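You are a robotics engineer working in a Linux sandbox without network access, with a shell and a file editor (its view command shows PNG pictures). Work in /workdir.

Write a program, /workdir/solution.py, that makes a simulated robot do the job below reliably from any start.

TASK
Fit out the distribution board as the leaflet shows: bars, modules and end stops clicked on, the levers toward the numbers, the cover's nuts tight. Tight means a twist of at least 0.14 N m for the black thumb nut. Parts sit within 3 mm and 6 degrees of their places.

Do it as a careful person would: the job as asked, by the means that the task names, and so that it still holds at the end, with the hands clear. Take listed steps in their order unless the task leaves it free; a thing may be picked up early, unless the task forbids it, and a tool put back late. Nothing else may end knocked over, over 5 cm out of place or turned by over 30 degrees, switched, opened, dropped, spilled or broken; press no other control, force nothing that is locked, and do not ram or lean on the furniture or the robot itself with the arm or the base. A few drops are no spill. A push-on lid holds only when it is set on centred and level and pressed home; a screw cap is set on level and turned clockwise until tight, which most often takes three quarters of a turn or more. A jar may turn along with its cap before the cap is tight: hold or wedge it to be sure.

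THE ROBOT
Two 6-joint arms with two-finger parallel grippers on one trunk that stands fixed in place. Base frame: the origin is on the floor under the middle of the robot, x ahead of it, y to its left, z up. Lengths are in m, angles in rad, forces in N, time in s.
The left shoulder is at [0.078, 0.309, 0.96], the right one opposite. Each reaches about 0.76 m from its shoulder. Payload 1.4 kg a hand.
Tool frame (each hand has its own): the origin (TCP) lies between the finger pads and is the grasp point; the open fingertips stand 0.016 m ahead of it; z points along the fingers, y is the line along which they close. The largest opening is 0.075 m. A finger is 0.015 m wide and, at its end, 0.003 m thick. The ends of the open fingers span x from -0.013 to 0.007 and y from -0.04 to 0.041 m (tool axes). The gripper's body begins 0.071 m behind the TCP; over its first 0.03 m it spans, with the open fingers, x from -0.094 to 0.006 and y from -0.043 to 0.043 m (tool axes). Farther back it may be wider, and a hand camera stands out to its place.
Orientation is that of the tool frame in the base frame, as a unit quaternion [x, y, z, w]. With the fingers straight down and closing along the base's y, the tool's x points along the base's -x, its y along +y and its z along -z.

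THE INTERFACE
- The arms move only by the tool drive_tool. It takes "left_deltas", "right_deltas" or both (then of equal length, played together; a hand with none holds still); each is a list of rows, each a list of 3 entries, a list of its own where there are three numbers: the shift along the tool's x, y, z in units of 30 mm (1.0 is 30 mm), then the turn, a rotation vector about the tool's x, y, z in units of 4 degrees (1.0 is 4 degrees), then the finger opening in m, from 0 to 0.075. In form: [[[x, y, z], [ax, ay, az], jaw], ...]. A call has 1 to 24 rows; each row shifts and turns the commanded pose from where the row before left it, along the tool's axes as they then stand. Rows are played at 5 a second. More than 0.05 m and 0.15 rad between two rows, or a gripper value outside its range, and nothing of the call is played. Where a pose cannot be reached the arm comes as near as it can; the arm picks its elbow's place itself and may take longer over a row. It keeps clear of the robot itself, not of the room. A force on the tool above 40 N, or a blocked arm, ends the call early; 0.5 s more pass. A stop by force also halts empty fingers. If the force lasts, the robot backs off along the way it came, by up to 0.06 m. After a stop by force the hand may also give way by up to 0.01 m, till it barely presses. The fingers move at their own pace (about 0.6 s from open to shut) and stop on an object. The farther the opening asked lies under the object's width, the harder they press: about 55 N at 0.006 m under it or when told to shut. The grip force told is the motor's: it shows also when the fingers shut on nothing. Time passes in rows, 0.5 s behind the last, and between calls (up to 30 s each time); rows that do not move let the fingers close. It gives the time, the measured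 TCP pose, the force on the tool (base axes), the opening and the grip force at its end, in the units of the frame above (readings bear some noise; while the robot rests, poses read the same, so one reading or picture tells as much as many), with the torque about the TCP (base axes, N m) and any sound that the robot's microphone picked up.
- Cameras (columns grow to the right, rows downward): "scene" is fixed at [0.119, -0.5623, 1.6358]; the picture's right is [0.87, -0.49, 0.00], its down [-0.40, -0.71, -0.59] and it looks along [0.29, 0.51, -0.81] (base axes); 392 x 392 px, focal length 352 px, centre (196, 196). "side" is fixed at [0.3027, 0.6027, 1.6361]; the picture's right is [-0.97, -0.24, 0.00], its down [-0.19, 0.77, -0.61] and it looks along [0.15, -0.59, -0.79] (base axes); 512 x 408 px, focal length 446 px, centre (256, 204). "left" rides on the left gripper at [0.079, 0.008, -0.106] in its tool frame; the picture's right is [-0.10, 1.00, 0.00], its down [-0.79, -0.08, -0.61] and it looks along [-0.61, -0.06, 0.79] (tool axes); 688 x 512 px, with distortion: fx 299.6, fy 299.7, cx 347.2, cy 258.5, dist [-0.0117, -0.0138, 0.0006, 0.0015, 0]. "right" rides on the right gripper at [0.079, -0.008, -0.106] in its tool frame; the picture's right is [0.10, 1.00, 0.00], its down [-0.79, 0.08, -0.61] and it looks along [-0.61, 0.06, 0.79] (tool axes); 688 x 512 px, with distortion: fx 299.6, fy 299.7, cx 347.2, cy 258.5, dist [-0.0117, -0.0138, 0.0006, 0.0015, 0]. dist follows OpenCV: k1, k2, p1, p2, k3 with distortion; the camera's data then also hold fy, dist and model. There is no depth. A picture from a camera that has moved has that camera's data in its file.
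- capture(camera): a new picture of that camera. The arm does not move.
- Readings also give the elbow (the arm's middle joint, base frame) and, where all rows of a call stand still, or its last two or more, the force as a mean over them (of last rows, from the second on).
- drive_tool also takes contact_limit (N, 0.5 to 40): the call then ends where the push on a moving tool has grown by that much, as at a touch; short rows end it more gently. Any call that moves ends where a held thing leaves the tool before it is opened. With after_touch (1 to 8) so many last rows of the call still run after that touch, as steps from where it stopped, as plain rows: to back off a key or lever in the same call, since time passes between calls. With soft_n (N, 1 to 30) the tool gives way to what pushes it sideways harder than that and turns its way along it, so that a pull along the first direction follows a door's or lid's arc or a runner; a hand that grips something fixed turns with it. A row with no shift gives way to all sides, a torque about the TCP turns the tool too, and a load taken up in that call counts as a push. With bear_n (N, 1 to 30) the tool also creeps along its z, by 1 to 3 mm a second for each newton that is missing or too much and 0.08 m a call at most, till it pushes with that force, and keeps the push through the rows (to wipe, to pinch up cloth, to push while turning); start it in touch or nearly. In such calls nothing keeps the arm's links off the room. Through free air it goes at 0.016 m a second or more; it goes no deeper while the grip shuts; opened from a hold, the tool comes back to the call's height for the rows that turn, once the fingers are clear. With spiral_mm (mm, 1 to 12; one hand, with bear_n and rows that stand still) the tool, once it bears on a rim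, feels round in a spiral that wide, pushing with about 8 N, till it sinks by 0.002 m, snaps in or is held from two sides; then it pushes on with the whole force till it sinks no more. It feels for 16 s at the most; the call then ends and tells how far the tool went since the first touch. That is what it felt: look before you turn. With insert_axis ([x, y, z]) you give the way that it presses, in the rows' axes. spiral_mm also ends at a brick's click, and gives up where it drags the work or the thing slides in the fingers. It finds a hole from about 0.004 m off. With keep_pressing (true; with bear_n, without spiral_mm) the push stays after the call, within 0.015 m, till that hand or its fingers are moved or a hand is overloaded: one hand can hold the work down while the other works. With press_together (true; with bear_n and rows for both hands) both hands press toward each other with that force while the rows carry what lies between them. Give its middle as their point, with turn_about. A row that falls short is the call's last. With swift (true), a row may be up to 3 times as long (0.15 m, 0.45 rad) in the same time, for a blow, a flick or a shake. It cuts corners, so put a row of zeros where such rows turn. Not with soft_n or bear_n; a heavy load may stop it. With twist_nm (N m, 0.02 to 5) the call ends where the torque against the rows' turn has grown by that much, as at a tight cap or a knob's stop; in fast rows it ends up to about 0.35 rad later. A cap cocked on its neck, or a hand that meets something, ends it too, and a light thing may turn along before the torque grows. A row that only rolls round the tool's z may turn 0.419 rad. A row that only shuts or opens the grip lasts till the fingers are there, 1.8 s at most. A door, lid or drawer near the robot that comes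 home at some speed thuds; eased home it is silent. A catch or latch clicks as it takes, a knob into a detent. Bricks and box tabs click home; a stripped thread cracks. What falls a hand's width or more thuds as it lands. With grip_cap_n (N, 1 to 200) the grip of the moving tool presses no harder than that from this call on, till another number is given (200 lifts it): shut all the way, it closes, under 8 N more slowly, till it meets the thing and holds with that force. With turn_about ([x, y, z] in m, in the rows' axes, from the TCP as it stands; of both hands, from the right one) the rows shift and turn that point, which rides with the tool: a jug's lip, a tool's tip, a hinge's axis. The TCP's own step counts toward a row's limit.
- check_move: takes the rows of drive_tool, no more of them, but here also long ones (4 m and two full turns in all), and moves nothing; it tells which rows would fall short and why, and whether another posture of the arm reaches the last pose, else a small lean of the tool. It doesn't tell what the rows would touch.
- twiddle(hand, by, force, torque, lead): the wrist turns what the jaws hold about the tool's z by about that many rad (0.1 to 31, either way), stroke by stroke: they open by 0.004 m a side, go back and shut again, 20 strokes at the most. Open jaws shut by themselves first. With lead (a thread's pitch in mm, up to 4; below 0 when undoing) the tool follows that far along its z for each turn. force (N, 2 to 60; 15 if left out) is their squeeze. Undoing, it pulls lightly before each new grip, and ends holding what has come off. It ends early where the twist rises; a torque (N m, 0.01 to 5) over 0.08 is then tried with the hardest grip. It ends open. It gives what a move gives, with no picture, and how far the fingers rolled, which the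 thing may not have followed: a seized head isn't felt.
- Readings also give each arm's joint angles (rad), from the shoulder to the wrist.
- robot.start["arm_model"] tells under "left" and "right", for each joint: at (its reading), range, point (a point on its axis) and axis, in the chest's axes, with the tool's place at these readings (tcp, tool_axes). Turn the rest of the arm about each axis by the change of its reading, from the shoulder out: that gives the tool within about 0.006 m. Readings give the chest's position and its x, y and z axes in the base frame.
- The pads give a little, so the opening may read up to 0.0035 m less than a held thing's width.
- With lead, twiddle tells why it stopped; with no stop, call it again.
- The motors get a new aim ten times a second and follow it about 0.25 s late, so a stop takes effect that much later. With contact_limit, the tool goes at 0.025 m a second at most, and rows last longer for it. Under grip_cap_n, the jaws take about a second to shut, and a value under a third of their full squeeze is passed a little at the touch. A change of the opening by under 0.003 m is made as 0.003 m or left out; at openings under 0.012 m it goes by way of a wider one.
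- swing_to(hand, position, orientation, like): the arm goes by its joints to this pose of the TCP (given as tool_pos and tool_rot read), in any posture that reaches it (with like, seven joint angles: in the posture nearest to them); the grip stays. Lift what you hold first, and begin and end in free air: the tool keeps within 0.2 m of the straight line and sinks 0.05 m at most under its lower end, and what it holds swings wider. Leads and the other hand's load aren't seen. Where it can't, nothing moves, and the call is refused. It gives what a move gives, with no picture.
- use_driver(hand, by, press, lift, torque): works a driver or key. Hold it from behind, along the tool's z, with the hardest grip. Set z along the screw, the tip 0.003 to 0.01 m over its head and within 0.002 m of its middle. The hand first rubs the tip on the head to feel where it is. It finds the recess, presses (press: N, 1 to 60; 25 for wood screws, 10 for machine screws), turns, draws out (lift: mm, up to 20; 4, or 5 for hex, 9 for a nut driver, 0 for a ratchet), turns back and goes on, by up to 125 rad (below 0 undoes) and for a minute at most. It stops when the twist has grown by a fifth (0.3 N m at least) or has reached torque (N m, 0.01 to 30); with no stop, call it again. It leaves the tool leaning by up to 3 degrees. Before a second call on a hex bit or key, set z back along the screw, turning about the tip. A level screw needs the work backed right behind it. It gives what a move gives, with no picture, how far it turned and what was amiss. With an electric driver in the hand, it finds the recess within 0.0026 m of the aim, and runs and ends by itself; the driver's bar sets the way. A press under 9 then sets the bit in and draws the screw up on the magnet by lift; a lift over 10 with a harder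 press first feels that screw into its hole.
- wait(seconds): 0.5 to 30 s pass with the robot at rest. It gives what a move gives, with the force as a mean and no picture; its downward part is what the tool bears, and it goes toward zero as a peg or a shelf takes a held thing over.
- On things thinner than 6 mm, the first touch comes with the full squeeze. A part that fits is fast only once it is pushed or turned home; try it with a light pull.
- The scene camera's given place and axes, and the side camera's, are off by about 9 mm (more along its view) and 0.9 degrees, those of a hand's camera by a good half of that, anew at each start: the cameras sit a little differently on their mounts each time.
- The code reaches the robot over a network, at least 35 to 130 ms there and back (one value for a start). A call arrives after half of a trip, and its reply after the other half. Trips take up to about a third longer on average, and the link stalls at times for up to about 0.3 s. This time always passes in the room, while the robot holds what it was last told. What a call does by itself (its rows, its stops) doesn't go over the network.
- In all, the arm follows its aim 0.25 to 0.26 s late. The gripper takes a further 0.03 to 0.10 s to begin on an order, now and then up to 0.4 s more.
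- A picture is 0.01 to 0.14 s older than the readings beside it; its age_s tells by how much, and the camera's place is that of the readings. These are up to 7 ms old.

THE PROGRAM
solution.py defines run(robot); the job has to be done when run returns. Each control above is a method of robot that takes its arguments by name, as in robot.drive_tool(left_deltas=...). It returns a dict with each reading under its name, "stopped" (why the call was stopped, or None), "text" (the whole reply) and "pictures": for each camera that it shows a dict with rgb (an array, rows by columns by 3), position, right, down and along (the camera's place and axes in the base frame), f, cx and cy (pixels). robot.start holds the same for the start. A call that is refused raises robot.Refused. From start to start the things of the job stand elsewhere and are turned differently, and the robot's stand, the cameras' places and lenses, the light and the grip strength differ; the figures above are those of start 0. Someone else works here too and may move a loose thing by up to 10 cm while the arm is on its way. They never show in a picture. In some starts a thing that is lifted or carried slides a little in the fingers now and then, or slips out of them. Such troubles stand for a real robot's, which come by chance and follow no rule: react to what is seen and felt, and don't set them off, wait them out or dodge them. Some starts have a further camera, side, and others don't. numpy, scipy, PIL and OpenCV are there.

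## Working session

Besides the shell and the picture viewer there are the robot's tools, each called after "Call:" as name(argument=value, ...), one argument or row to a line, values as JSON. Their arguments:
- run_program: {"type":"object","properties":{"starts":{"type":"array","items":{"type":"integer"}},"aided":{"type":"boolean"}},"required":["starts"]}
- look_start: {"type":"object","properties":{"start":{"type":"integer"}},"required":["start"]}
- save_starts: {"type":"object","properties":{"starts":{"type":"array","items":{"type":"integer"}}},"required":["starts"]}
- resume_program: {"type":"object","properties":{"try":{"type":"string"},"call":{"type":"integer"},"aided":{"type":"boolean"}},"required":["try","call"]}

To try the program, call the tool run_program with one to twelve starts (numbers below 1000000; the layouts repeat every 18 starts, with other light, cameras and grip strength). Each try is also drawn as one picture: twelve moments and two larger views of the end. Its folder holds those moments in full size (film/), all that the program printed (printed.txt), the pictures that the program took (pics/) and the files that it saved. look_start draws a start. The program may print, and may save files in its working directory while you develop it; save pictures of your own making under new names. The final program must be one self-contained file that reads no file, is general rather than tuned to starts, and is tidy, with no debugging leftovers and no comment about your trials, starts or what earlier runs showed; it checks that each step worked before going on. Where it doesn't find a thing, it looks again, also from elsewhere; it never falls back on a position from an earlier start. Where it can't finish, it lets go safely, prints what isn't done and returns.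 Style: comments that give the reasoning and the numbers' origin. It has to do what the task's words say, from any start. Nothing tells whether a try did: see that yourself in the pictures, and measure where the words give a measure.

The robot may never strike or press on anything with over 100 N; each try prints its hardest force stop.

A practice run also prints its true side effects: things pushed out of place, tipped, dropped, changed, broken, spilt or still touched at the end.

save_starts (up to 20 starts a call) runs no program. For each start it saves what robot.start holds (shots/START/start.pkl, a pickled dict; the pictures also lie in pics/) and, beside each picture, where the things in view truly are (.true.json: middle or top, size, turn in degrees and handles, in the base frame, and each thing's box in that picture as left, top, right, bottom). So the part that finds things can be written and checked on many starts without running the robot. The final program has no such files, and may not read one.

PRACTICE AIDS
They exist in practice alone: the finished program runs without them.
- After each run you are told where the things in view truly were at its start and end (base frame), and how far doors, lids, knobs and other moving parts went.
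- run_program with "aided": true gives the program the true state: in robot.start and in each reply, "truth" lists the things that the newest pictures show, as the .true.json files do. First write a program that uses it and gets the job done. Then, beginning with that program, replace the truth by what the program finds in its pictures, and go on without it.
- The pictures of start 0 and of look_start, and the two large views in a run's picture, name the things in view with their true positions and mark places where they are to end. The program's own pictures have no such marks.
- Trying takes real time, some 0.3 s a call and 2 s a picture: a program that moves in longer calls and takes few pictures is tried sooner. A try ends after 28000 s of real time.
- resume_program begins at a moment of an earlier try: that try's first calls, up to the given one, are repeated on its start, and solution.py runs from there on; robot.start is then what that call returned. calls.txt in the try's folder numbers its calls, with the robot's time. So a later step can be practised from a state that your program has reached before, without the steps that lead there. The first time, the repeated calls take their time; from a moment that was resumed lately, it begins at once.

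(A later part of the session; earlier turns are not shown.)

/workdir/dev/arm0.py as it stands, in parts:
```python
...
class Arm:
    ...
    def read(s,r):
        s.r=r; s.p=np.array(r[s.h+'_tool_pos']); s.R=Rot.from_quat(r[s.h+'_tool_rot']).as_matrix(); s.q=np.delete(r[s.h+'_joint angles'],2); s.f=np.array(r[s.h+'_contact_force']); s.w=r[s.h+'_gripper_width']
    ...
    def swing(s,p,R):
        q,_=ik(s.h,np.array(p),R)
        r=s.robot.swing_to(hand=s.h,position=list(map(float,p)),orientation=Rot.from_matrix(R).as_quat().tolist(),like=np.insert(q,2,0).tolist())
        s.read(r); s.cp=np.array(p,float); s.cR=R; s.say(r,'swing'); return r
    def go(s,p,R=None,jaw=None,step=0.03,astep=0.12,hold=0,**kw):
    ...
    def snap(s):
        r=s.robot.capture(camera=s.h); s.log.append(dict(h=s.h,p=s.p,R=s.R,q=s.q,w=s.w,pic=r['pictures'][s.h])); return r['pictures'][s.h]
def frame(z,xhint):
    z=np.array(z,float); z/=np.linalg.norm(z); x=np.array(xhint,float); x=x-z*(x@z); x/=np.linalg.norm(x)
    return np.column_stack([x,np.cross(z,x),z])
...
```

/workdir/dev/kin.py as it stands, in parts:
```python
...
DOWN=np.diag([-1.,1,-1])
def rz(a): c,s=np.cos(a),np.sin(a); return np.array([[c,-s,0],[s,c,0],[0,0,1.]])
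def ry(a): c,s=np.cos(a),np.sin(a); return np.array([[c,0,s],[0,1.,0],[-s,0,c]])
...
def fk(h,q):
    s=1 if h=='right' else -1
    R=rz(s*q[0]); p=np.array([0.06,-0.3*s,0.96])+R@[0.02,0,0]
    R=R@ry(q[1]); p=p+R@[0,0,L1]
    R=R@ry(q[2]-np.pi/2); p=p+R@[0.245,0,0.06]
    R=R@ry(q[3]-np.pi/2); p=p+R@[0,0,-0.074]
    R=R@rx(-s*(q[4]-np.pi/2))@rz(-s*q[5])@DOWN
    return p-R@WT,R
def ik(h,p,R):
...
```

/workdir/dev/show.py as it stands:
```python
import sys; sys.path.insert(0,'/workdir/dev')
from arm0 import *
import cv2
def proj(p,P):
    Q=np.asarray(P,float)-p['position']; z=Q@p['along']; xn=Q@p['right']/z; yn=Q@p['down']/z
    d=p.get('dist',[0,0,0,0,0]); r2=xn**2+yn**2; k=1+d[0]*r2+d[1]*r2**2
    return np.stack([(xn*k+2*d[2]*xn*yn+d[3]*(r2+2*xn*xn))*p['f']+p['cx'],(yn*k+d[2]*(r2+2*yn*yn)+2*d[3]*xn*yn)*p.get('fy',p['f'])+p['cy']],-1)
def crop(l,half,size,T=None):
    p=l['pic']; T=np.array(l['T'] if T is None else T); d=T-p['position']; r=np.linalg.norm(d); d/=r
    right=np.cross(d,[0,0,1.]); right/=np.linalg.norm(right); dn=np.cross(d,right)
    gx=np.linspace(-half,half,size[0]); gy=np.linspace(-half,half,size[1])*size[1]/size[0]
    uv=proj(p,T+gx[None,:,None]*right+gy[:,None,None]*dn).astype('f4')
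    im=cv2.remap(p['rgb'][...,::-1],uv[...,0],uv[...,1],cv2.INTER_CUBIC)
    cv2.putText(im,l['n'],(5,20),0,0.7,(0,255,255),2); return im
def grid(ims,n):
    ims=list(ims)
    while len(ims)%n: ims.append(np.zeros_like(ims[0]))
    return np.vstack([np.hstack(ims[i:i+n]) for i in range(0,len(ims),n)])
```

View /workdir/tmp/a.png

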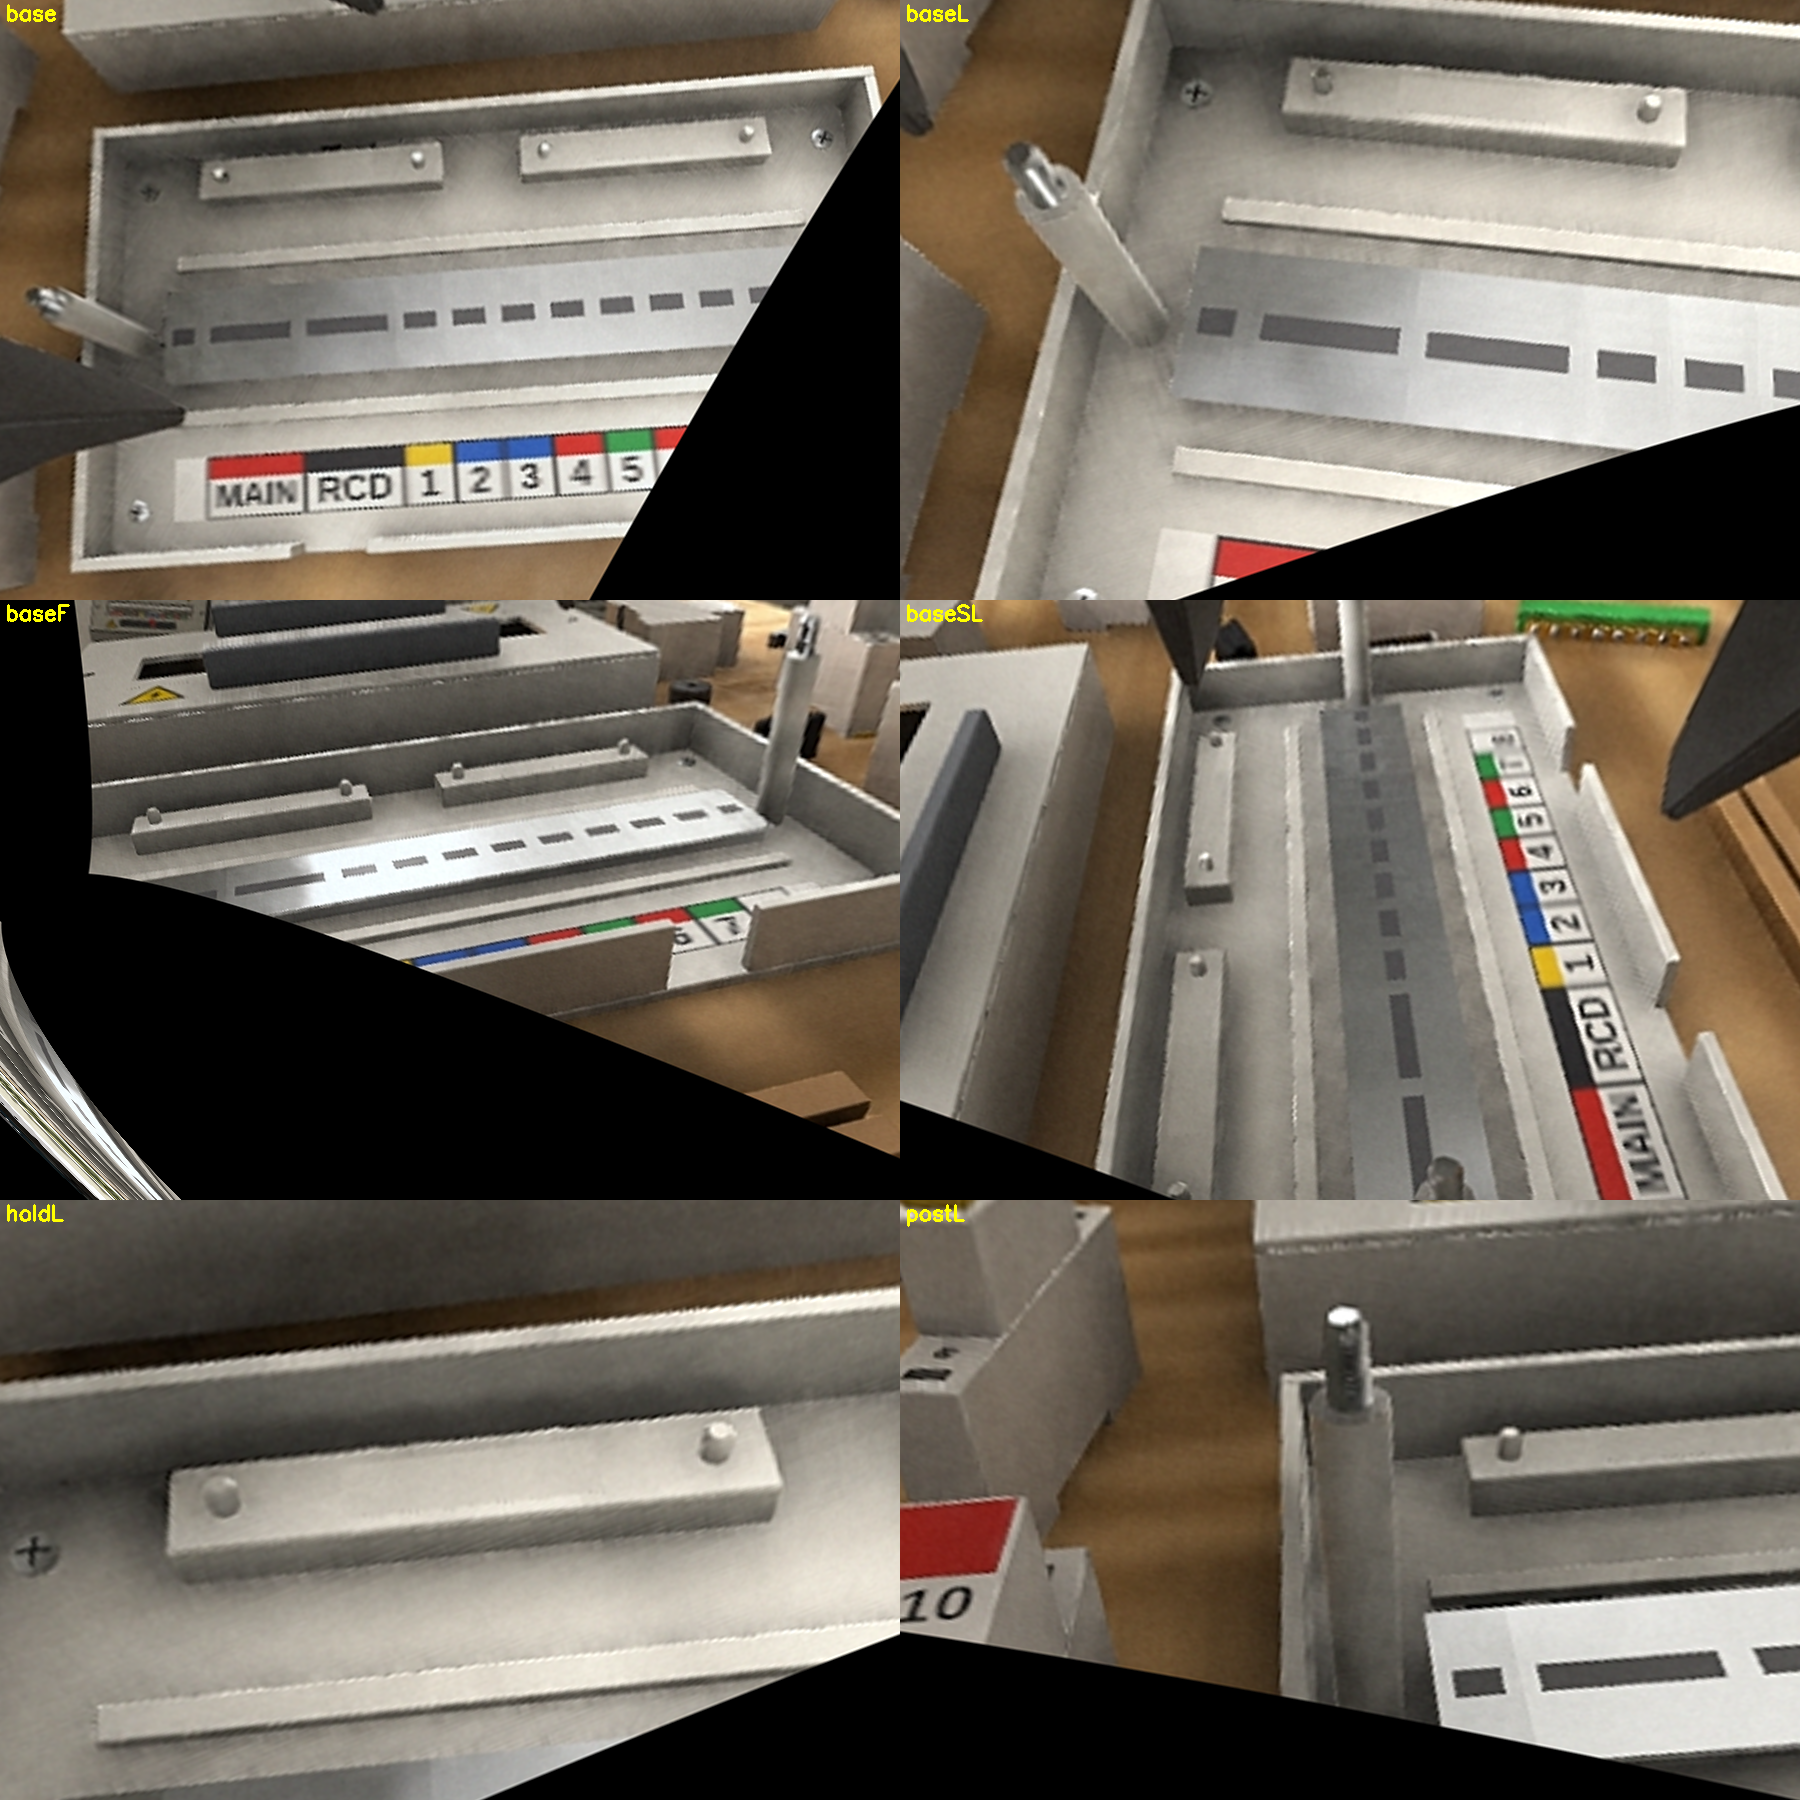

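View /workdir/tmp/b.png

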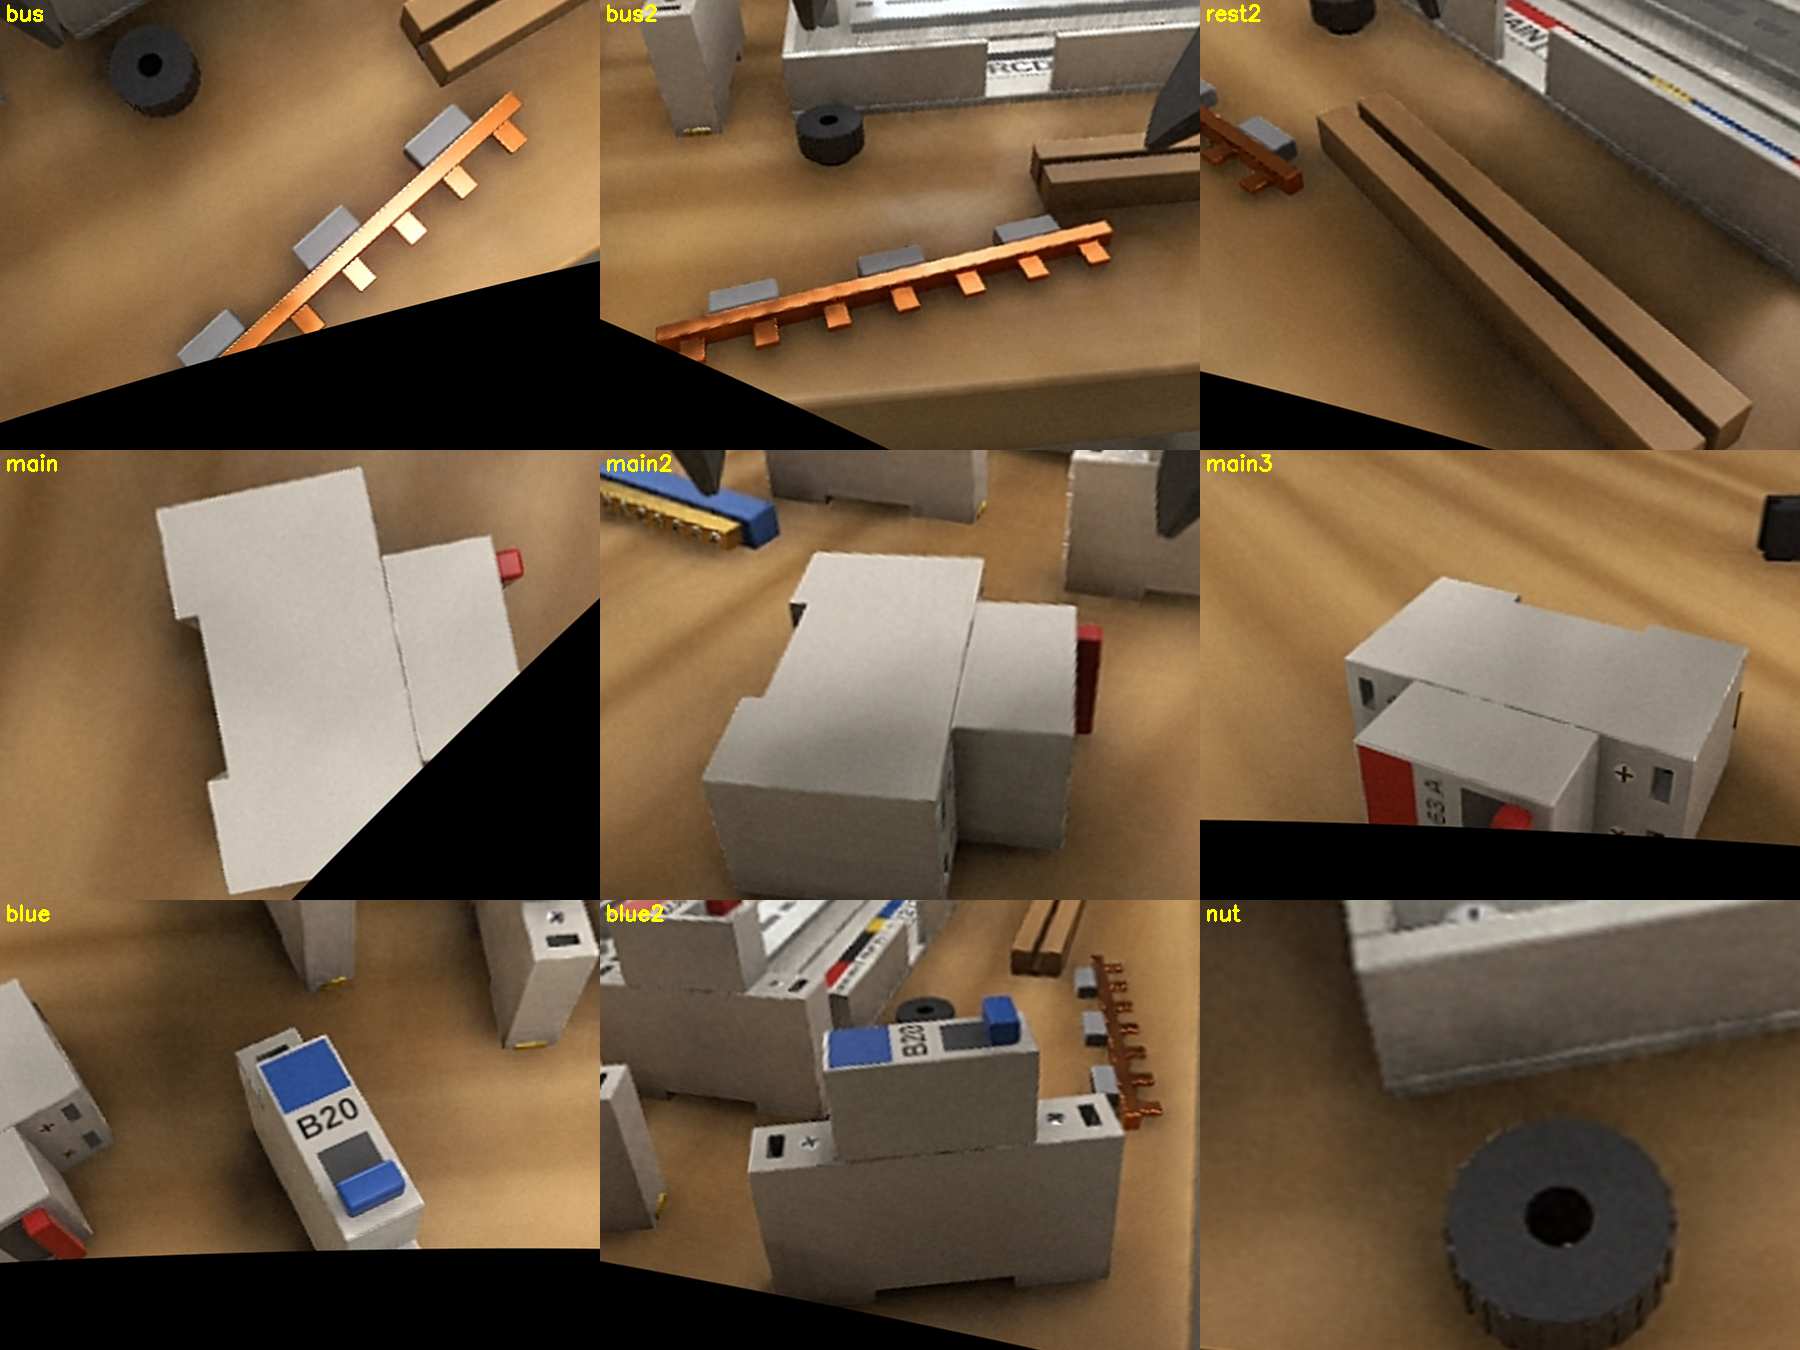

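View /workdir/tmp/c.png

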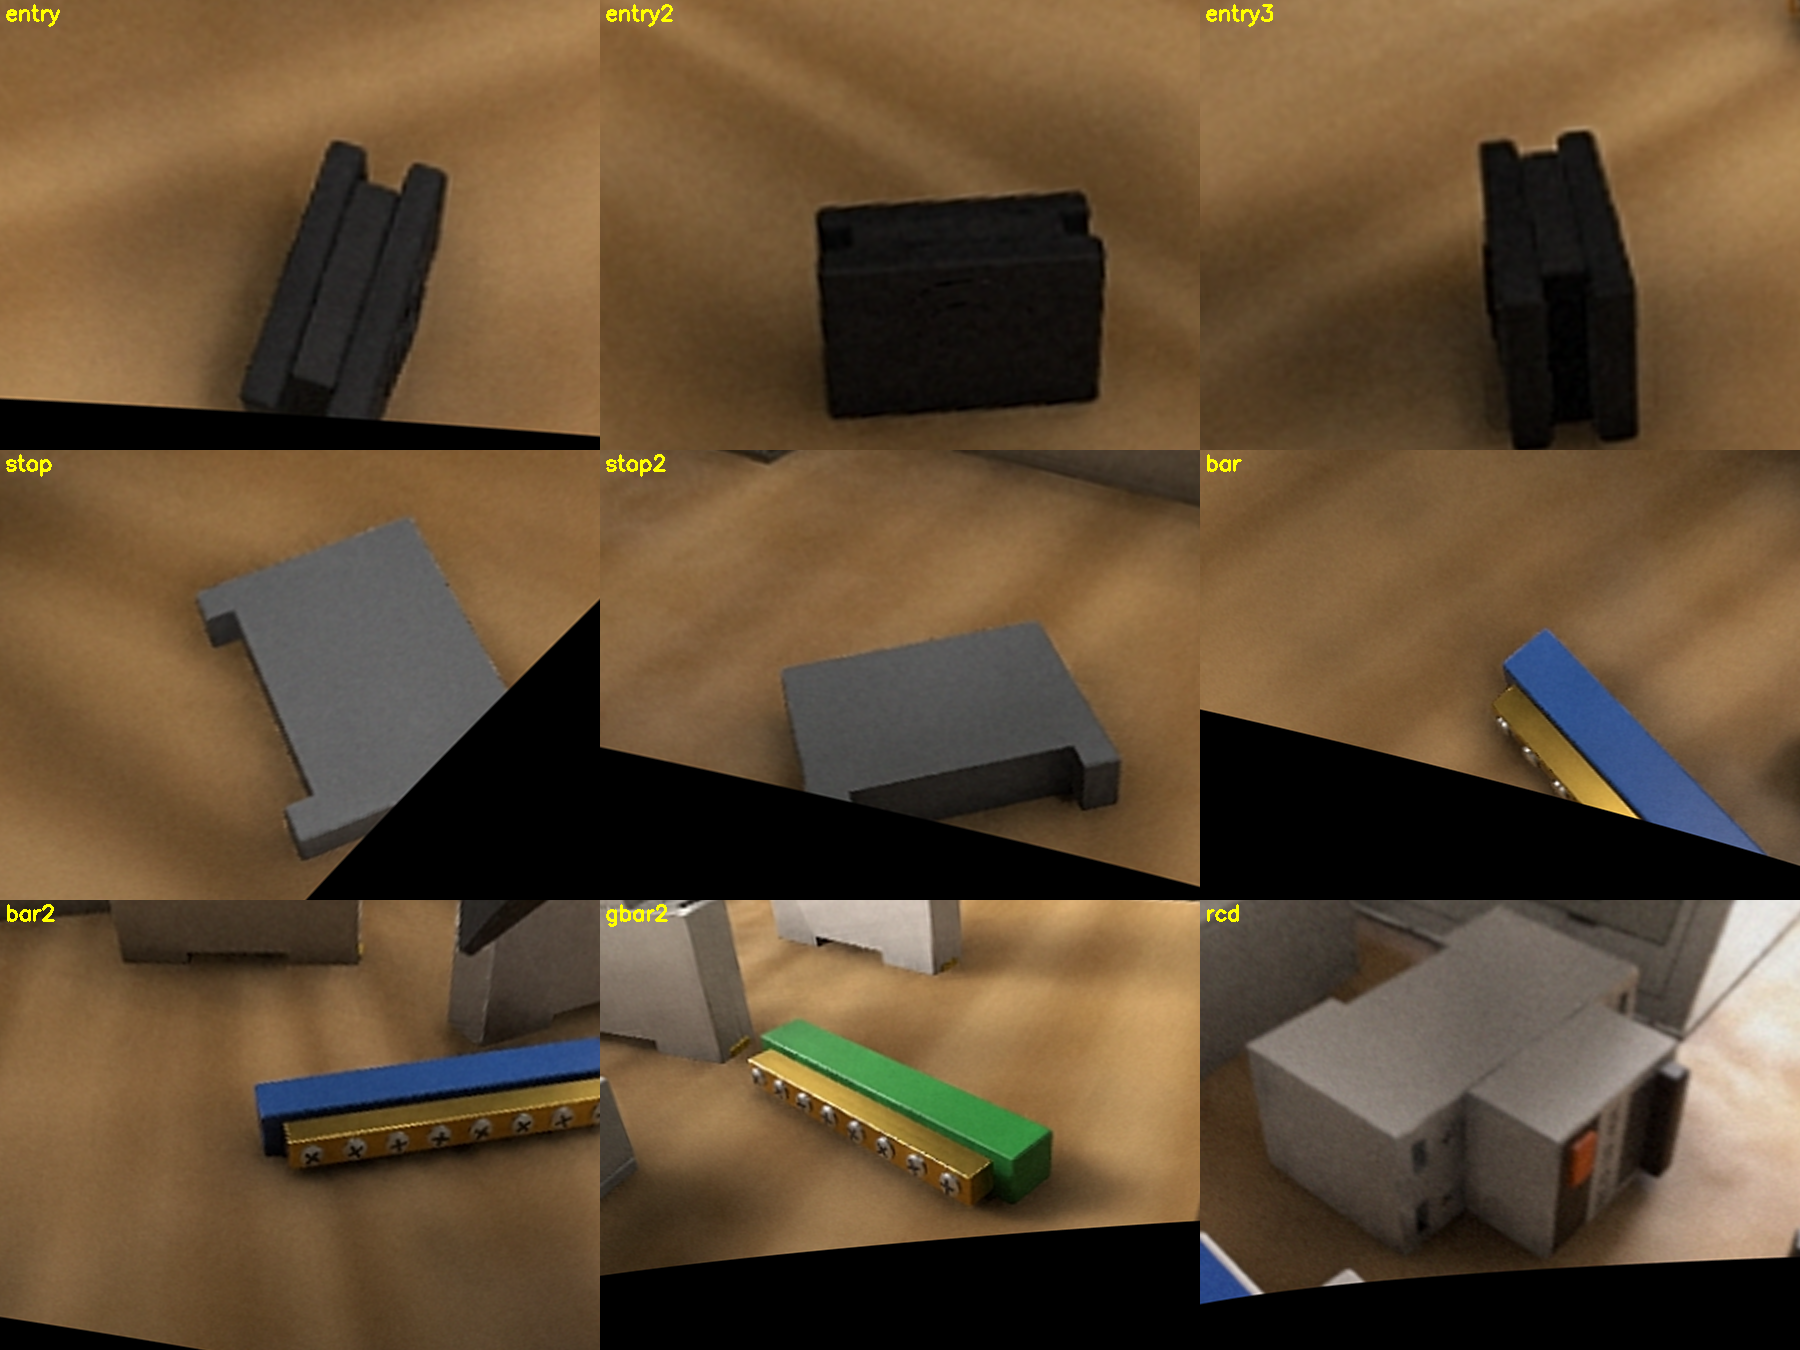

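```bash
cd /workdir; cat > solution.py <<'E'
import sys; sys.path.insert(0,'/workdir/dev')
from arm0 import *
def run(robot):
    sys.stdout=open('log.txt','w',buffering=1)
    t0=time.time()
    A={h:Arm(robot,h) for h in ('left','right')}
    L,R=A['left'],A['right']
    data=[]
    def note(a,tag):
        data.append(dict(h=a.h,tag=tag,qc=ik(a.h,a.cp,a.cR)[0],q=a.q,p=a.p,R=a.R,f=a.f,tq=a.r[a.h+'_ft_torque']))
    # joint-space friction probe
    for a in (L,R):
        s=1 if a.h=='left' else -1
        p0=np.array([0.45,0.15*s,0.9]); R0=ry(-25*D)@DOWN
        a.swing(p0,R0); q0=ik(a.h,p0,R0)[0]; note(a,'swing')
        rng=np.random.default_rng(1); q=q0.copy()
        for k in range(14):
            q=q0+rng.uniform(-1,1,6)*0.1
            a.go(*fk(a.h,q),hold=1); note(a,'big')
        for sg in (1,-1):
          for k in range(8):
            q=q+sg*0.008
            a.go(*fk(a.h,q)); note(a,'small')
        a.go(a.cp,a.cR,hold=5); note(a,'hold')
        a.swing([0.3,0.45*s,0.99],ry(-10*D)@DOWN)
    pickle.dump(data,open('fric.pkl','wb'))
    print('wall',time.time()-t0)
    if robot.start['left_tool_pos'][1]<0.44 or robot.start['right_tool_pos'][1]>-0.48: return
    # the left camera looks at the right hand
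    out=[]
    L.swing([0.36,0.10,0.98],frame([0.15,-1,-0.25],[0,0,-1]))
    for roll,jaw in ((-60,0.075),(-60,0.02),(-90,0.02),(-90,0.075),(0,0.075),(0,0.02),(90,0.075),(90,0.02),(45,0.04)):
        R.swing([0.40,-0.06,0.96],rz(roll*D+45*D)@DOWN if False else rz((roll+20)*D)@DOWN)
        R.go(R.cp,jaw=jaw,hold=4); L.read(R.r); L.snap(); R.snap()
        out.append(dict(pic=L.log[-1]['pic'],own=R.log[-1]['pic'],p=R.p,R=R.R,w=R.w,q=R.q))
    pickle.dump(out,open('log.pkl','wb'))
import time
E
python3 - <<'E'
import sys; sys.path.insert(0,'dev')
from arm0 import *
print(ik('left',np.array([0.36,0.10,0.98]),frame([0.15,-1,-0.25],[0,0,-1])))
for roll in (-90,-60,0,90): print(ik('right',np.array([0.40,-0.06,0.96]),rz((roll+20)*D)@DOWN))
E
```

```text
(array([ 0.1809, -0.0787,  2.366 , -0.0645,  0.4067, -0.6114]), np.float64(0.2649676461671941))
(array([0.5101, 0.5366, 1.2212, 1.3838, 1.5708, 1.7318]), np.float64(0.06083550687856998))
(array([0.5154, 0.6464, 1.0471, 1.4481, 1.5708, 1.2136]), np.float64(0.04143053604665575))
(array([0.5895, 0.8261, 0.7391, 1.5764, 1.5708, 0.2404]), np.float64(0.015971903091155704))
(array([ 0.7136,  0.648 ,  1.0445,  1.4491,  1.5708, -1.2063]), np.float64(0.04116083790642244))
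```

```bash
cd /workdir; sed -i 's/\[0.40,-0.06,0.96\]/[0.39,-0.07,0.94]/; s/\[0.36,0.10,0.98\]/[0.36,0.10,0.96]/' solution.py; sed -i "s/t0=time.time()/t0=time.time(); print('T0',t0)/; s/print('wall',time.time()-t0)/print('wall',time.time()-t0,time.time())/" solution.py
```

```text
(no output)
```

Call:
run_program(
  starts=[0,1,3],
)

```text
start 0: the program ran to its end; ended at 102 s after 103 calls; force stops 0; side effects: none; picture: runs/006_start0/film.png
truly, at the start (base frame, m): black cable entry middle [0.532, 0.367, 0.751], turned 145.0 degrees; black cable entry middle [0.541, -0.219, 0.751], turned 108.0 degrees; copper busbar middle [0.313, 0.073, 0.743], turned 101.0 degrees; board cover middle [0.676, -0.035, 0.771], turned -90.0 degrees; wide red main switch middle [0.365, 0.316, 0.758], turned -139.0 degrees; wide black leakage breaker middle [0.715, -0.26, 0.758], turned -85.0 degrees; yellow band breaker middle [0.575, 0.161, 0.778], turned -102.0 degrees; blue band breaker middle [0.343, 0.208, 0.778], turned -68.0 degrees; blue band breaker middle [0.594, -0.281, 0.778], turned -103.0 degrees; red band breaker middle [0.461, -0.242, 0.778], turned -87.0 degrees; green band breaker middle [0.472, 0.216, 0.778], turned -72.0 degrees; red band breaker middle [0.443, 0.141, 0.778], turned -90.0 degrees; green band breaker middle [0.424, -0.332, 0.778], turned -103.0 degrees; plain blank module middle [0.581, -0.366, 0.749], turned 35.0 degrees; grey end stop middle [0.691, 0.212, 0.745], turned -42.0 degrees; black thumb nut middle [0.381, 0.091, 0.747], turned 96.0 degrees
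truly, at the end (base frame, m): black cable entry middle [0.532, 0.367, 0.751], turned 145.0 degrees; black cable entry middle [0.541, -0.219, 0.751], turned 108.0 degrees; copper busbar middle [0.313, 0.073, 0.743], turned 101.0 degrees; board cover middle [0.676, -0.035, 0.771], turned -90.0 degrees; wide black leakage breaker middle [0.715, -0.26, 0.758], turned -85.0 degrees; yellow band breaker middle [0.575, 0.161, 0.778], turned -102.0 degrees; blue band breaker middle [0.343, 0.208, 0.778], turned -68.0 degrees; blue band breaker middle [0.594, -0.281, 0.778], turned -103.0 degrees; red band breaker middle [0.461, -0.242, 0.778], turned -87.0 degrees; green band breaker middle [0.472, 0.216, 0.778], turned -72.0 degrees; red band breaker middle [0.443, 0.141, 0.778], turned -90.0 degrees; green band breaker middle [0.424, -0.332, 0.778], turned -103.0 degrees; plain blank module middle [0.581, -0.366, 0.749], turned 35.0 degrees; grey end stop middle [0.691, 0.212, 0.745], turned -42.0 degrees; black thumb nut middle [0.381, 0.091, 0.747], turned 96.0 degrees; grey end stop middle [0.705, -0.36, 0.745], turned -69.0 degrees

start 1: the program ran to its end; ended at 69 s after 66 calls; force stops 0; side effects: none; picture: runs/006_start1/film.png
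truly, at the start (base frame, m): black cable entry middle [0.709, 0.123, 0.751], turned 103.0 degrees; black cable entry middle [0.395, -0.213, 0.751], turned -79.0 degrees; copper busbar middle [0.382, -0.064, 0.743], turned -85.0 degrees; board cover middle [0.671, -0.08, 0.771], turned -86.0 degrees; wide red main switch middle [0.766, 0.205, 0.758], turned 4.0 degrees; wide black leakage breaker middle [0.35, -0.415, 0.758], turned 59.0 degrees; yellow band breaker middle [0.552, 0.113, 0.778], turned -97.0 degrees; blue band breaker middle [0.443, 0.15, 0.778], turned -79.0 degrees; blue band breaker middle [0.542, -0.379, 0.778], turned -70.0 degrees; red band breaker middle [0.466, -0.286, 0.778], turned -64.0 degrees; green band breaker middle [0.543, 0.203, 0.778], turned -100.0 degrees; red band breaker middle [0.431, 0.101, 0.778], turned -98.0 degrees; green band breaker middle [0.362, -0.319, 0.778], turned -106.0 degrees; plain blank module middle [0.605, -0.282, 0.749], turned 4.0 degrees; grey end stop middle [0.498, 0.302, 0.745], turned 114.0 degrees; black thumb nut middle [0.394, 0.238, 0.747], turned 45.0 degrees
truly, at the end (base frame, m): black cable entry middle [0.709, 0.123, 0.751], turned 103.0 degrees; black cable entry middle [0.395, -0.213, 0.751], turned -79.0 degrees; copper busbar middle [0.382, -0.064, 0.743], turned -85.0 degrees; board cover middle [0.671, -0.08, 0.771], turned -86.0 degrees; wide red main switch middle [0.766, 0.205, 0.758], turned 4.0 degrees; wide black leakage breaker middle [0.35, -0.415, 0.758], turned 59.0 degrees; yellow band breaker middle [0.552, 0.113, 0.778], turned -97.0 degrees; blue band breaker middle [0.443, 0.15, 0.778], turned -79.0 degrees; blue band breaker middle [0.542, -0.379, 0.778],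 turned -70.0 degrees; red band breaker middle [0.466, -0.286, 0.778], turned -64.0 degrees; green band breaker middle [0.543, 0.203, 0.778], turned -100.0 degrees; red band breaker middle [0.431, 0.101, 0.778], turned -98.0 degrees; green band breaker middle [0.362, -0.319, 0.778], turned -106.0 degrees; plain blank module middle [0.605, -0.282, 0.749], turned 4.0 degrees; grey end stop middle [0.498, 0.302, 0.745], turned 114.0 degrees; black thumb nut middle [0.394, 0.238, 0.747], turned 45.0 degrees

start 3: the program ran to its end; ended at 70 s after 66 calls; force stops 0; side effects: none; picture: runs/006_start3/film.png
truly, at the start (base frame, m): black cable entry middle [0.421, 0.22, 0.751], turned 25.0 degrees; black cable entry middle [0.501, -0.472, 0.751], turned 170.0 degrees; copper busbar middle [0.439, -0.119, 0.743], turned -85.0 degrees; board cover middle [0.722, -0.133, 0.771], turned -86.0 degrees; wide red main switch middle [0.749, 0.105, 0.758], turned 38.0 degrees; wide black leakage breaker middle [0.644, -0.482, 0.758], turned -76.0 degrees; yellow band breaker middle [0.626, 0.073, 0.778], turned -90.0 degrees; blue band breaker middle [0.436, 0.1, 0.778], turned -92.0 degrees; blue band breaker middle [0.623, -0.368, 0.778], turned -81.0 degrees; red band breaker middle [0.488, -0.323, 0.778], turned -99.0 degrees; green band breaker middle [0.615, 0.154, 0.778], turned -66.0 degrees; red band breaker middle [0.496, 0.05, 0.778], turned -84.0 degrees; green band breaker middle [0.456, -0.384, 0.778], turned -83.0 degrees; plain blank module middle [0.78, -0.388, 0.749], turned -127.0 degrees; grey end stop middle [0.631, 0.25, 0.745], turned 103.0 degrees; black thumb nut middle [0.556, 0.226, 0.747], turned -139.0 degrees
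truly, at the end (base frame, m): black cable entry middle [0.421, 0.22, 0.751], turned 25.0 degrees; black cable entry middle [0.501, -0.472, 0.751], turned 170.0 degrees; copper busbar middle [0.439, -0.119, 0.743], turned -85.0 degrees; board cover middle [0.722, -0.133, 0.771], turned -86.0 degrees; wide red main switch middle [0.749, 0.105, 0.758], turned 38.0 degrees; wide black leakage breaker middle [0.644, -0.482, 0.758], turned -76.0 degrees; yellow band breaker middle [0.626, 0.073, 0.778], turned -90.0 degrees; blue band breaker middle [0.436, 0.1, 0.778], turned -92.0 degrees; blue band breaker middle [0.623, -0.368, 0.778], turned -81.0 degrees; red band breaker middle [0.488, -0.323, 0.778], turned -99.0 degrees; green band breaker middle [0.615, 0.154, 0.778], turned -66.0 degrees; red band breaker middle [0.496, 0.05, 0.778], turned -84.0 degrees; green band breaker middle [0.456, -0.384, 0.778], turned -83.0 degrees; plain blank module middle [0.78, -0.388, 0.749], turned -127.0 degrees; grey end stop middle [0.631, 0.25, 0.745], turned 103.0 degrees; black thumb nut middle [0.556, 0.226, 0.747], turned -139.0 degrees
```

```bash
cd /workdir; ls runs; grep -E "T0|wall" runs/00[678]*/log.txt
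```

```text
002_start1
003_start0
004_start0
005_start0
006_start0
006_start1
006_start3
runs/006_start0/log.txt:T0 1798288182.3199902
runs/006_start0/log.txt:wall 41.175312519073486 1798288223.4953034
runs/006_start1/log.txt:T0 1798288182.4008498
runs/006_start1/log.txt:wall 39.33668327331543 1798288221.7375333
runs/006_start3/log.txt:T0 1798288182.1294386
runs/006_start3/log.txt:wall 39.26832962036133 1798288221.3977697
```

```bash
cd /workdir; cat > tmp/t.py <<'E'
import sys; sys.path.insert(0,'dev')
from show import *
np.set_printoptions(precision=1,suppress=True,linewidth=200)
def jac(h,q):
    p,R=fk(h,q); J=np.zeros((6,6))
    for i in range(6):
        d=q.copy(); d[i]+=1e-5; p2,R2=fk(h,d); J[:3,i]=(p2-p)/1e-5; J[3:,i]=Rot.from_matrix(R2@R.T).as_rotvec()/1e-5
    return J
for s in (0,1,3):
  Dt=pickle.load(open(f'runs/006_start{s}/fric.pkl','rb'))
  for h in ('left','right'):
    d=[x for x in Dt if x['h']==h]
    E=np.array([x['qc']-x['q'] for x in d]); T=np.array([jac(h,x['q']).T@np.r_[x['f'],x['tq']] for x in d]); dq=np.diff([x['q'] for x in d],axis=0,prepend=[d[0]['q']])
    if s==0 and h=='left':
      for x,e,t,m in zip(d,E,T,dq): print('%-6s'%x['tag'],' '.join('%4.0f'%v for v in m*1e3),'|',' '.join('%4.0f'%v for v in e*1e3),'|',' '.join('%5.2f'%v for v in t))
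    print(s,h)
    for i in range(6):
        k=np.polyfit(E[:,i],T[:,i],1); m=np.abs(dq[:,i])>0.02
        up=E[m&(dq[:,i]>0),i]*1e3; dn=E[m&(dq[:,i]<0),i]*1e3
        print('   j%d K %.1f t0 %.2f res %.2f | up %.1f+-%.1f dn %.1f+-%.1f'%(i+1,k[0],k[1],np.std(T[:,i]-np.polyval(k,E[:,i])),up.mean(),up.std(),dn.mean(),dn.std()))
L=pickle.load(open('runs/006_start0/log.pkl','rb'))
cv2.imwrite('tmp/a.png',grid([np.clip(l['pic']['rgb'][::-1,::-1,::-1][60:460,60:620]**0.75*4.5,0,255).astype('u1') for l in L],3))
E
python3 tmp/t.py
```

```text
swing     0    0    0    0    0    0 |    1    8    4   -2   13    8 |  0.15  0.39  1.89  1.41 -0.13 -0.17
big       2   87  -53   84  -14   -4 |    2   11  -14    4  -10   -3 |  0.08 -0.08  0.81  0.81  0.07 -0.07
big      58  -82   60 -173   61   14 |    7  -15    7   -7   17    6 | -0.33 -0.69 -1.82 -1.21  0.05  0.02
big     -89   46  -30   70  -94  -12 |   -4   15  -12    8  -13   -9 |  0.49  0.79  1.91  1.25 -0.14  0.02
big     -25  -77   68  -21   47   98 |   -4  -13    9   -6   10    9 |  0.80 -0.42 -1.60 -1.14 -0.37  0.11
big     145   64  -12   -7  -47    1 |    3   15  -21    0   -8    5 | -0.20  0.96  2.10  1.33  0.17 -0.15
big     -80 -101    7   78   71   -1 |   -7   -6  -11   22   12   -4 |  0.64 -0.34 -1.44 -1.15 -0.34  0.16
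big     -96   67  -26 -117   11  -11 |   -6   10  -18   -3    6   -6 |  0.08  0.78  2.06  1.46 -0.09 -0.10
big     101  -18   49   72  -11  -21 |    4  -26    9   14   -9   -5 | -0.42  0.47 -0.20 -0.48  0.18  0.04
big     -80   73   -6   54  -63    5 |   -5   13  -16   15   -9   -0 | -0.03  0.36  1.28  0.90  0.10 -0.12
big       3 -111    2   28  119  -57 |    0  -23   16    2    9   -9 |  0.01  0.84  0.37 -0.22 -0.15  0.12
big      14  -14  -30  -16    0  -33 |    3  -24    4  -10    0  -14 | -0.12  1.22  1.23  0.41 -0.10  0.05
big      -3   94   32   26 -124   21 |   -6    8    4   13  -13    5 |  0.20 -0.83 -0.82 -0.28 -0.02 -0.01
big     132  -14  -32 -164   82   89 |   -2  -21   -7  -11   10    3 | -0.04  1.09  0.76  0.16 -0.06 -0.06
big     -12   54    2   30   18 -128 |   -3   17    5    3   11  -10 |  0.45 -0.43 -0.36 -0.14 -0.22  0.12
small     4   11    4    9    8    0 |    1   14    9    2   11   -2 |  0.31 -0.80 -0.74 -0.23 -0.13  0.03
small     3    5   15    3    2    0 |    6   17    2    7   17    6 | -0.13 -1.09 -1.46 -0.69  0.04 -0.01
small    11   10    6   12   12   11 |    3   15    4    3   13    3 | -0.30 -0.37 -0.42 -0.14  0.09 -0.07
small     8   12    1   13   13    7 |    3   11   11   -2    8    4 | -0.10 -0.73 -0.37  0.04  0.04 -0.13
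small     4    2   14    1    1    7 |    7   17    5    5   15    5 | -0.45 -0.04  0.20  0.15  0.12 -0.08
small    10   12    5   11   11    7 |    5   13    8    2   12    6 | -0.14 -0.48 -0.78 -0.41  0.05 -0.04
small    11    7    4    8    9    8 |    2   14   12    2   11    6 | -0.30 -0.17  0.34  0.35  0.05 -0.02
small     5    9    9   11    8    9 |    5   13   11   -1   11    5 |  0.25 -0.82 -0.80 -0.29 -0.11 -0.03
small    -5    0    0   -2   -1   -3 |    2    5    3   -7    4   -0 | -0.13 -0.03 -0.42 -0.36  0.04  0.06
small     0    2   -2    2    0    0 |   -6   -5   -3  -17   -4   -8 | -0.05  1.02  2.25  1.39 -0.04 -0.05
small    -9   -2   -4  -21   -7   -9 |   -5  -11   -7   -4   -5   -7 |  0.55 -0.18 -2.20 -1.72 -0.13  0.22
small    -9   -5   -3   -3   -4  -11 |   -4  -14  -12   -9   -9   -4 |  0.32  0.63 -0.32 -0.60 -0.13  0.13
small    -7   -2  -21   -6   -7   -5 |   -5  -20    1  -11  -10   -7 |  0.04  0.27 -1.80 -1.65 -0.08  0.20
small    -5   -9   -5   -7   -5   -7 |   -8  -19   -2  -12  -13   -8 |  0.26  1.10  0.42 -0.21 -0.14  0.17
small   -14   -7   -7   -7  -14  -10 |   -2  -20   -3  -13   -7   -6 |  0.03  1.23  2.05  1.15 -0.00 -0.02
small    -5   -8   -9   -8   -4   -7 |   -5  -20   -2  -13  -11   -7 |  0.05  1.12  2.26  1.33 -0.01 -0.04
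hold      0    0    0    0    0    0 |   -5  -20   -2  -13  -11   -7 |  0.54  1.05  0.92  0.24 -0.24  0.15
0 left
   j1 K -45.7 t0 0.03 res 0.24 | up 2.8+-3.1 dn -5.1+-1.0
   j2 K -25.7 t0 0.16 res 0.60 | up 12.8+-3.0 dn -14.3+-6.3
   j3 K -58.3 t0 0.15 res 1.21 | up 7.2+-2.1 dn -7.8+-8.1
   j4 K -12.6 t0 0.03 res 0.89 | up 10.2+-6.7 dn -6.4+-2.8
   j5 K -0.8 t0 -0.05 res 0.13 | up 11.5+-2.9 dn -10.7+-2.2
   j6 K -8.3 t0 0.00 res 0.09 | up 5.6+-2.2 dn -9.6+-3.3
0 right
   j1 K -54.1 t0 -0.13 res 0.24 | up 3.0+-1.7 dn -3.9+-2.6
   j2 K -23.7 t0 0.18 res 0.50 | up 12.6+-3.5 dn -14.0+-3.5
   j3 K -59.6 t0 0.12 res 1.00 | up 2.4+-6.2 dn -8.2+-2.3
   j4 K -14.8 t0 0.24 res 0.72 | up 10.7+-3.6 dn -10.3+-3.4
   j5 K 2.4 t0 -0.00 res 0.12 | up 9.3+-0.9 dn -9.0+-3.5
   j6 K -7.4 t0 -0.04 res 0.08 | up 2.6+-2.3 dn -12.2+-3.7
1 left
   j1 K -38.4 t0 -0.07 res 0.32 | up 3.0+-1.6 dn -6.5+-1.5
   j2 K -21.7 t0 0.13 res 0.60 | up 11.0+-5.9 dn -13.8+-5.4
   j3 K -59.6 t0 0.22 res 1.28 | up 5.7+-9.4 dn -11.4+-6.4
   j4 K -2.1 t0 0.26 res 0.98 | up 10.0+-6.0 dn -12.3+-7.2
   j5 K 5.3 t0 0.00 res 0.13 | up 8.6+-2.8 dn -9.0+-3.4
   j6 K -8.6 t0 -0.03 res 0.09 | up 3.9+-1.6 dn -7.9+-1.9
1 right
   j1 K -46.2 t0 0.02 res 0.25 | up 5.0+-1.8 dn -4.3+-1.6
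   j2 K -26.8 t0 0.26 res 0.66 | up 11.8+-3.8 dn -13.2+-2.3
   j3 K -112.1 t0 -0.02 res 1.10 | up 8.9+-2.5 dn -15.7+-3.7
   j4 K 5.5 t0 0.27 res 1.01 | up 8.6+-3.8 dn -9.7+-3.5
   j5 K 2.5 t0 -0.02 res 0.14 | up 9.4+-1.9 dn -9.7+-3.3
   j6 K -8.6 t0 -0.02 res 0.10 | up 8.9+-2.4 dn -6.1+-1.1
3 left
   j1 K -35.9 t0 -0.01 res 0.28 | up 3.8+-3.6 dn -5.1+-3.2
   j2 K -18.4 t0 0.14 res 0.63 | up 12.0+-7.1 dn -15.0+-6.0
   j3 K -59.0 t0 -0.06 res 1.11 | up 9.7+-6.9 dn -10.2+-11.1
   j4 K 11.9 t0 -0.02 res 0.85 | up 7.5+-3.9 dn -6.3+-2.4
   j5 K 6.0 t0 -0.03 res 0.12 | up 7.5+-3.5 dn -10.0+-3.7
   j6 K -12.8 t0 -0.01 res 0.07 | up 4.0+-2.3 dn -4.9+-1.9
3 right
   j1 K -36.5 t0 0.02 res 0.22 | up 2.3+-1.2 dn -4.3+-3.2
   j2 K -21.5 t0 0.05 res 0.57 | up 9.8+-8.1 dn -14.0+-2.6
   j3 K -57.0 t0 0.04 res 0.93 | up 12.7+-5.5 dn 2.2+-11.8
   j4 K -3.7 t0 0.04 res 0.78 | up 9.0+-5.6 dn -12.7+-8.8
   j5 K 4.1 t0 -0.04 res 0.11 | up 10.1+-2.1 dn -8.8+-2.1
   j6 K -7.7 t0 0.00 res 0.07 | up 5.9+-2.0 dn -9.4+-2.9
```

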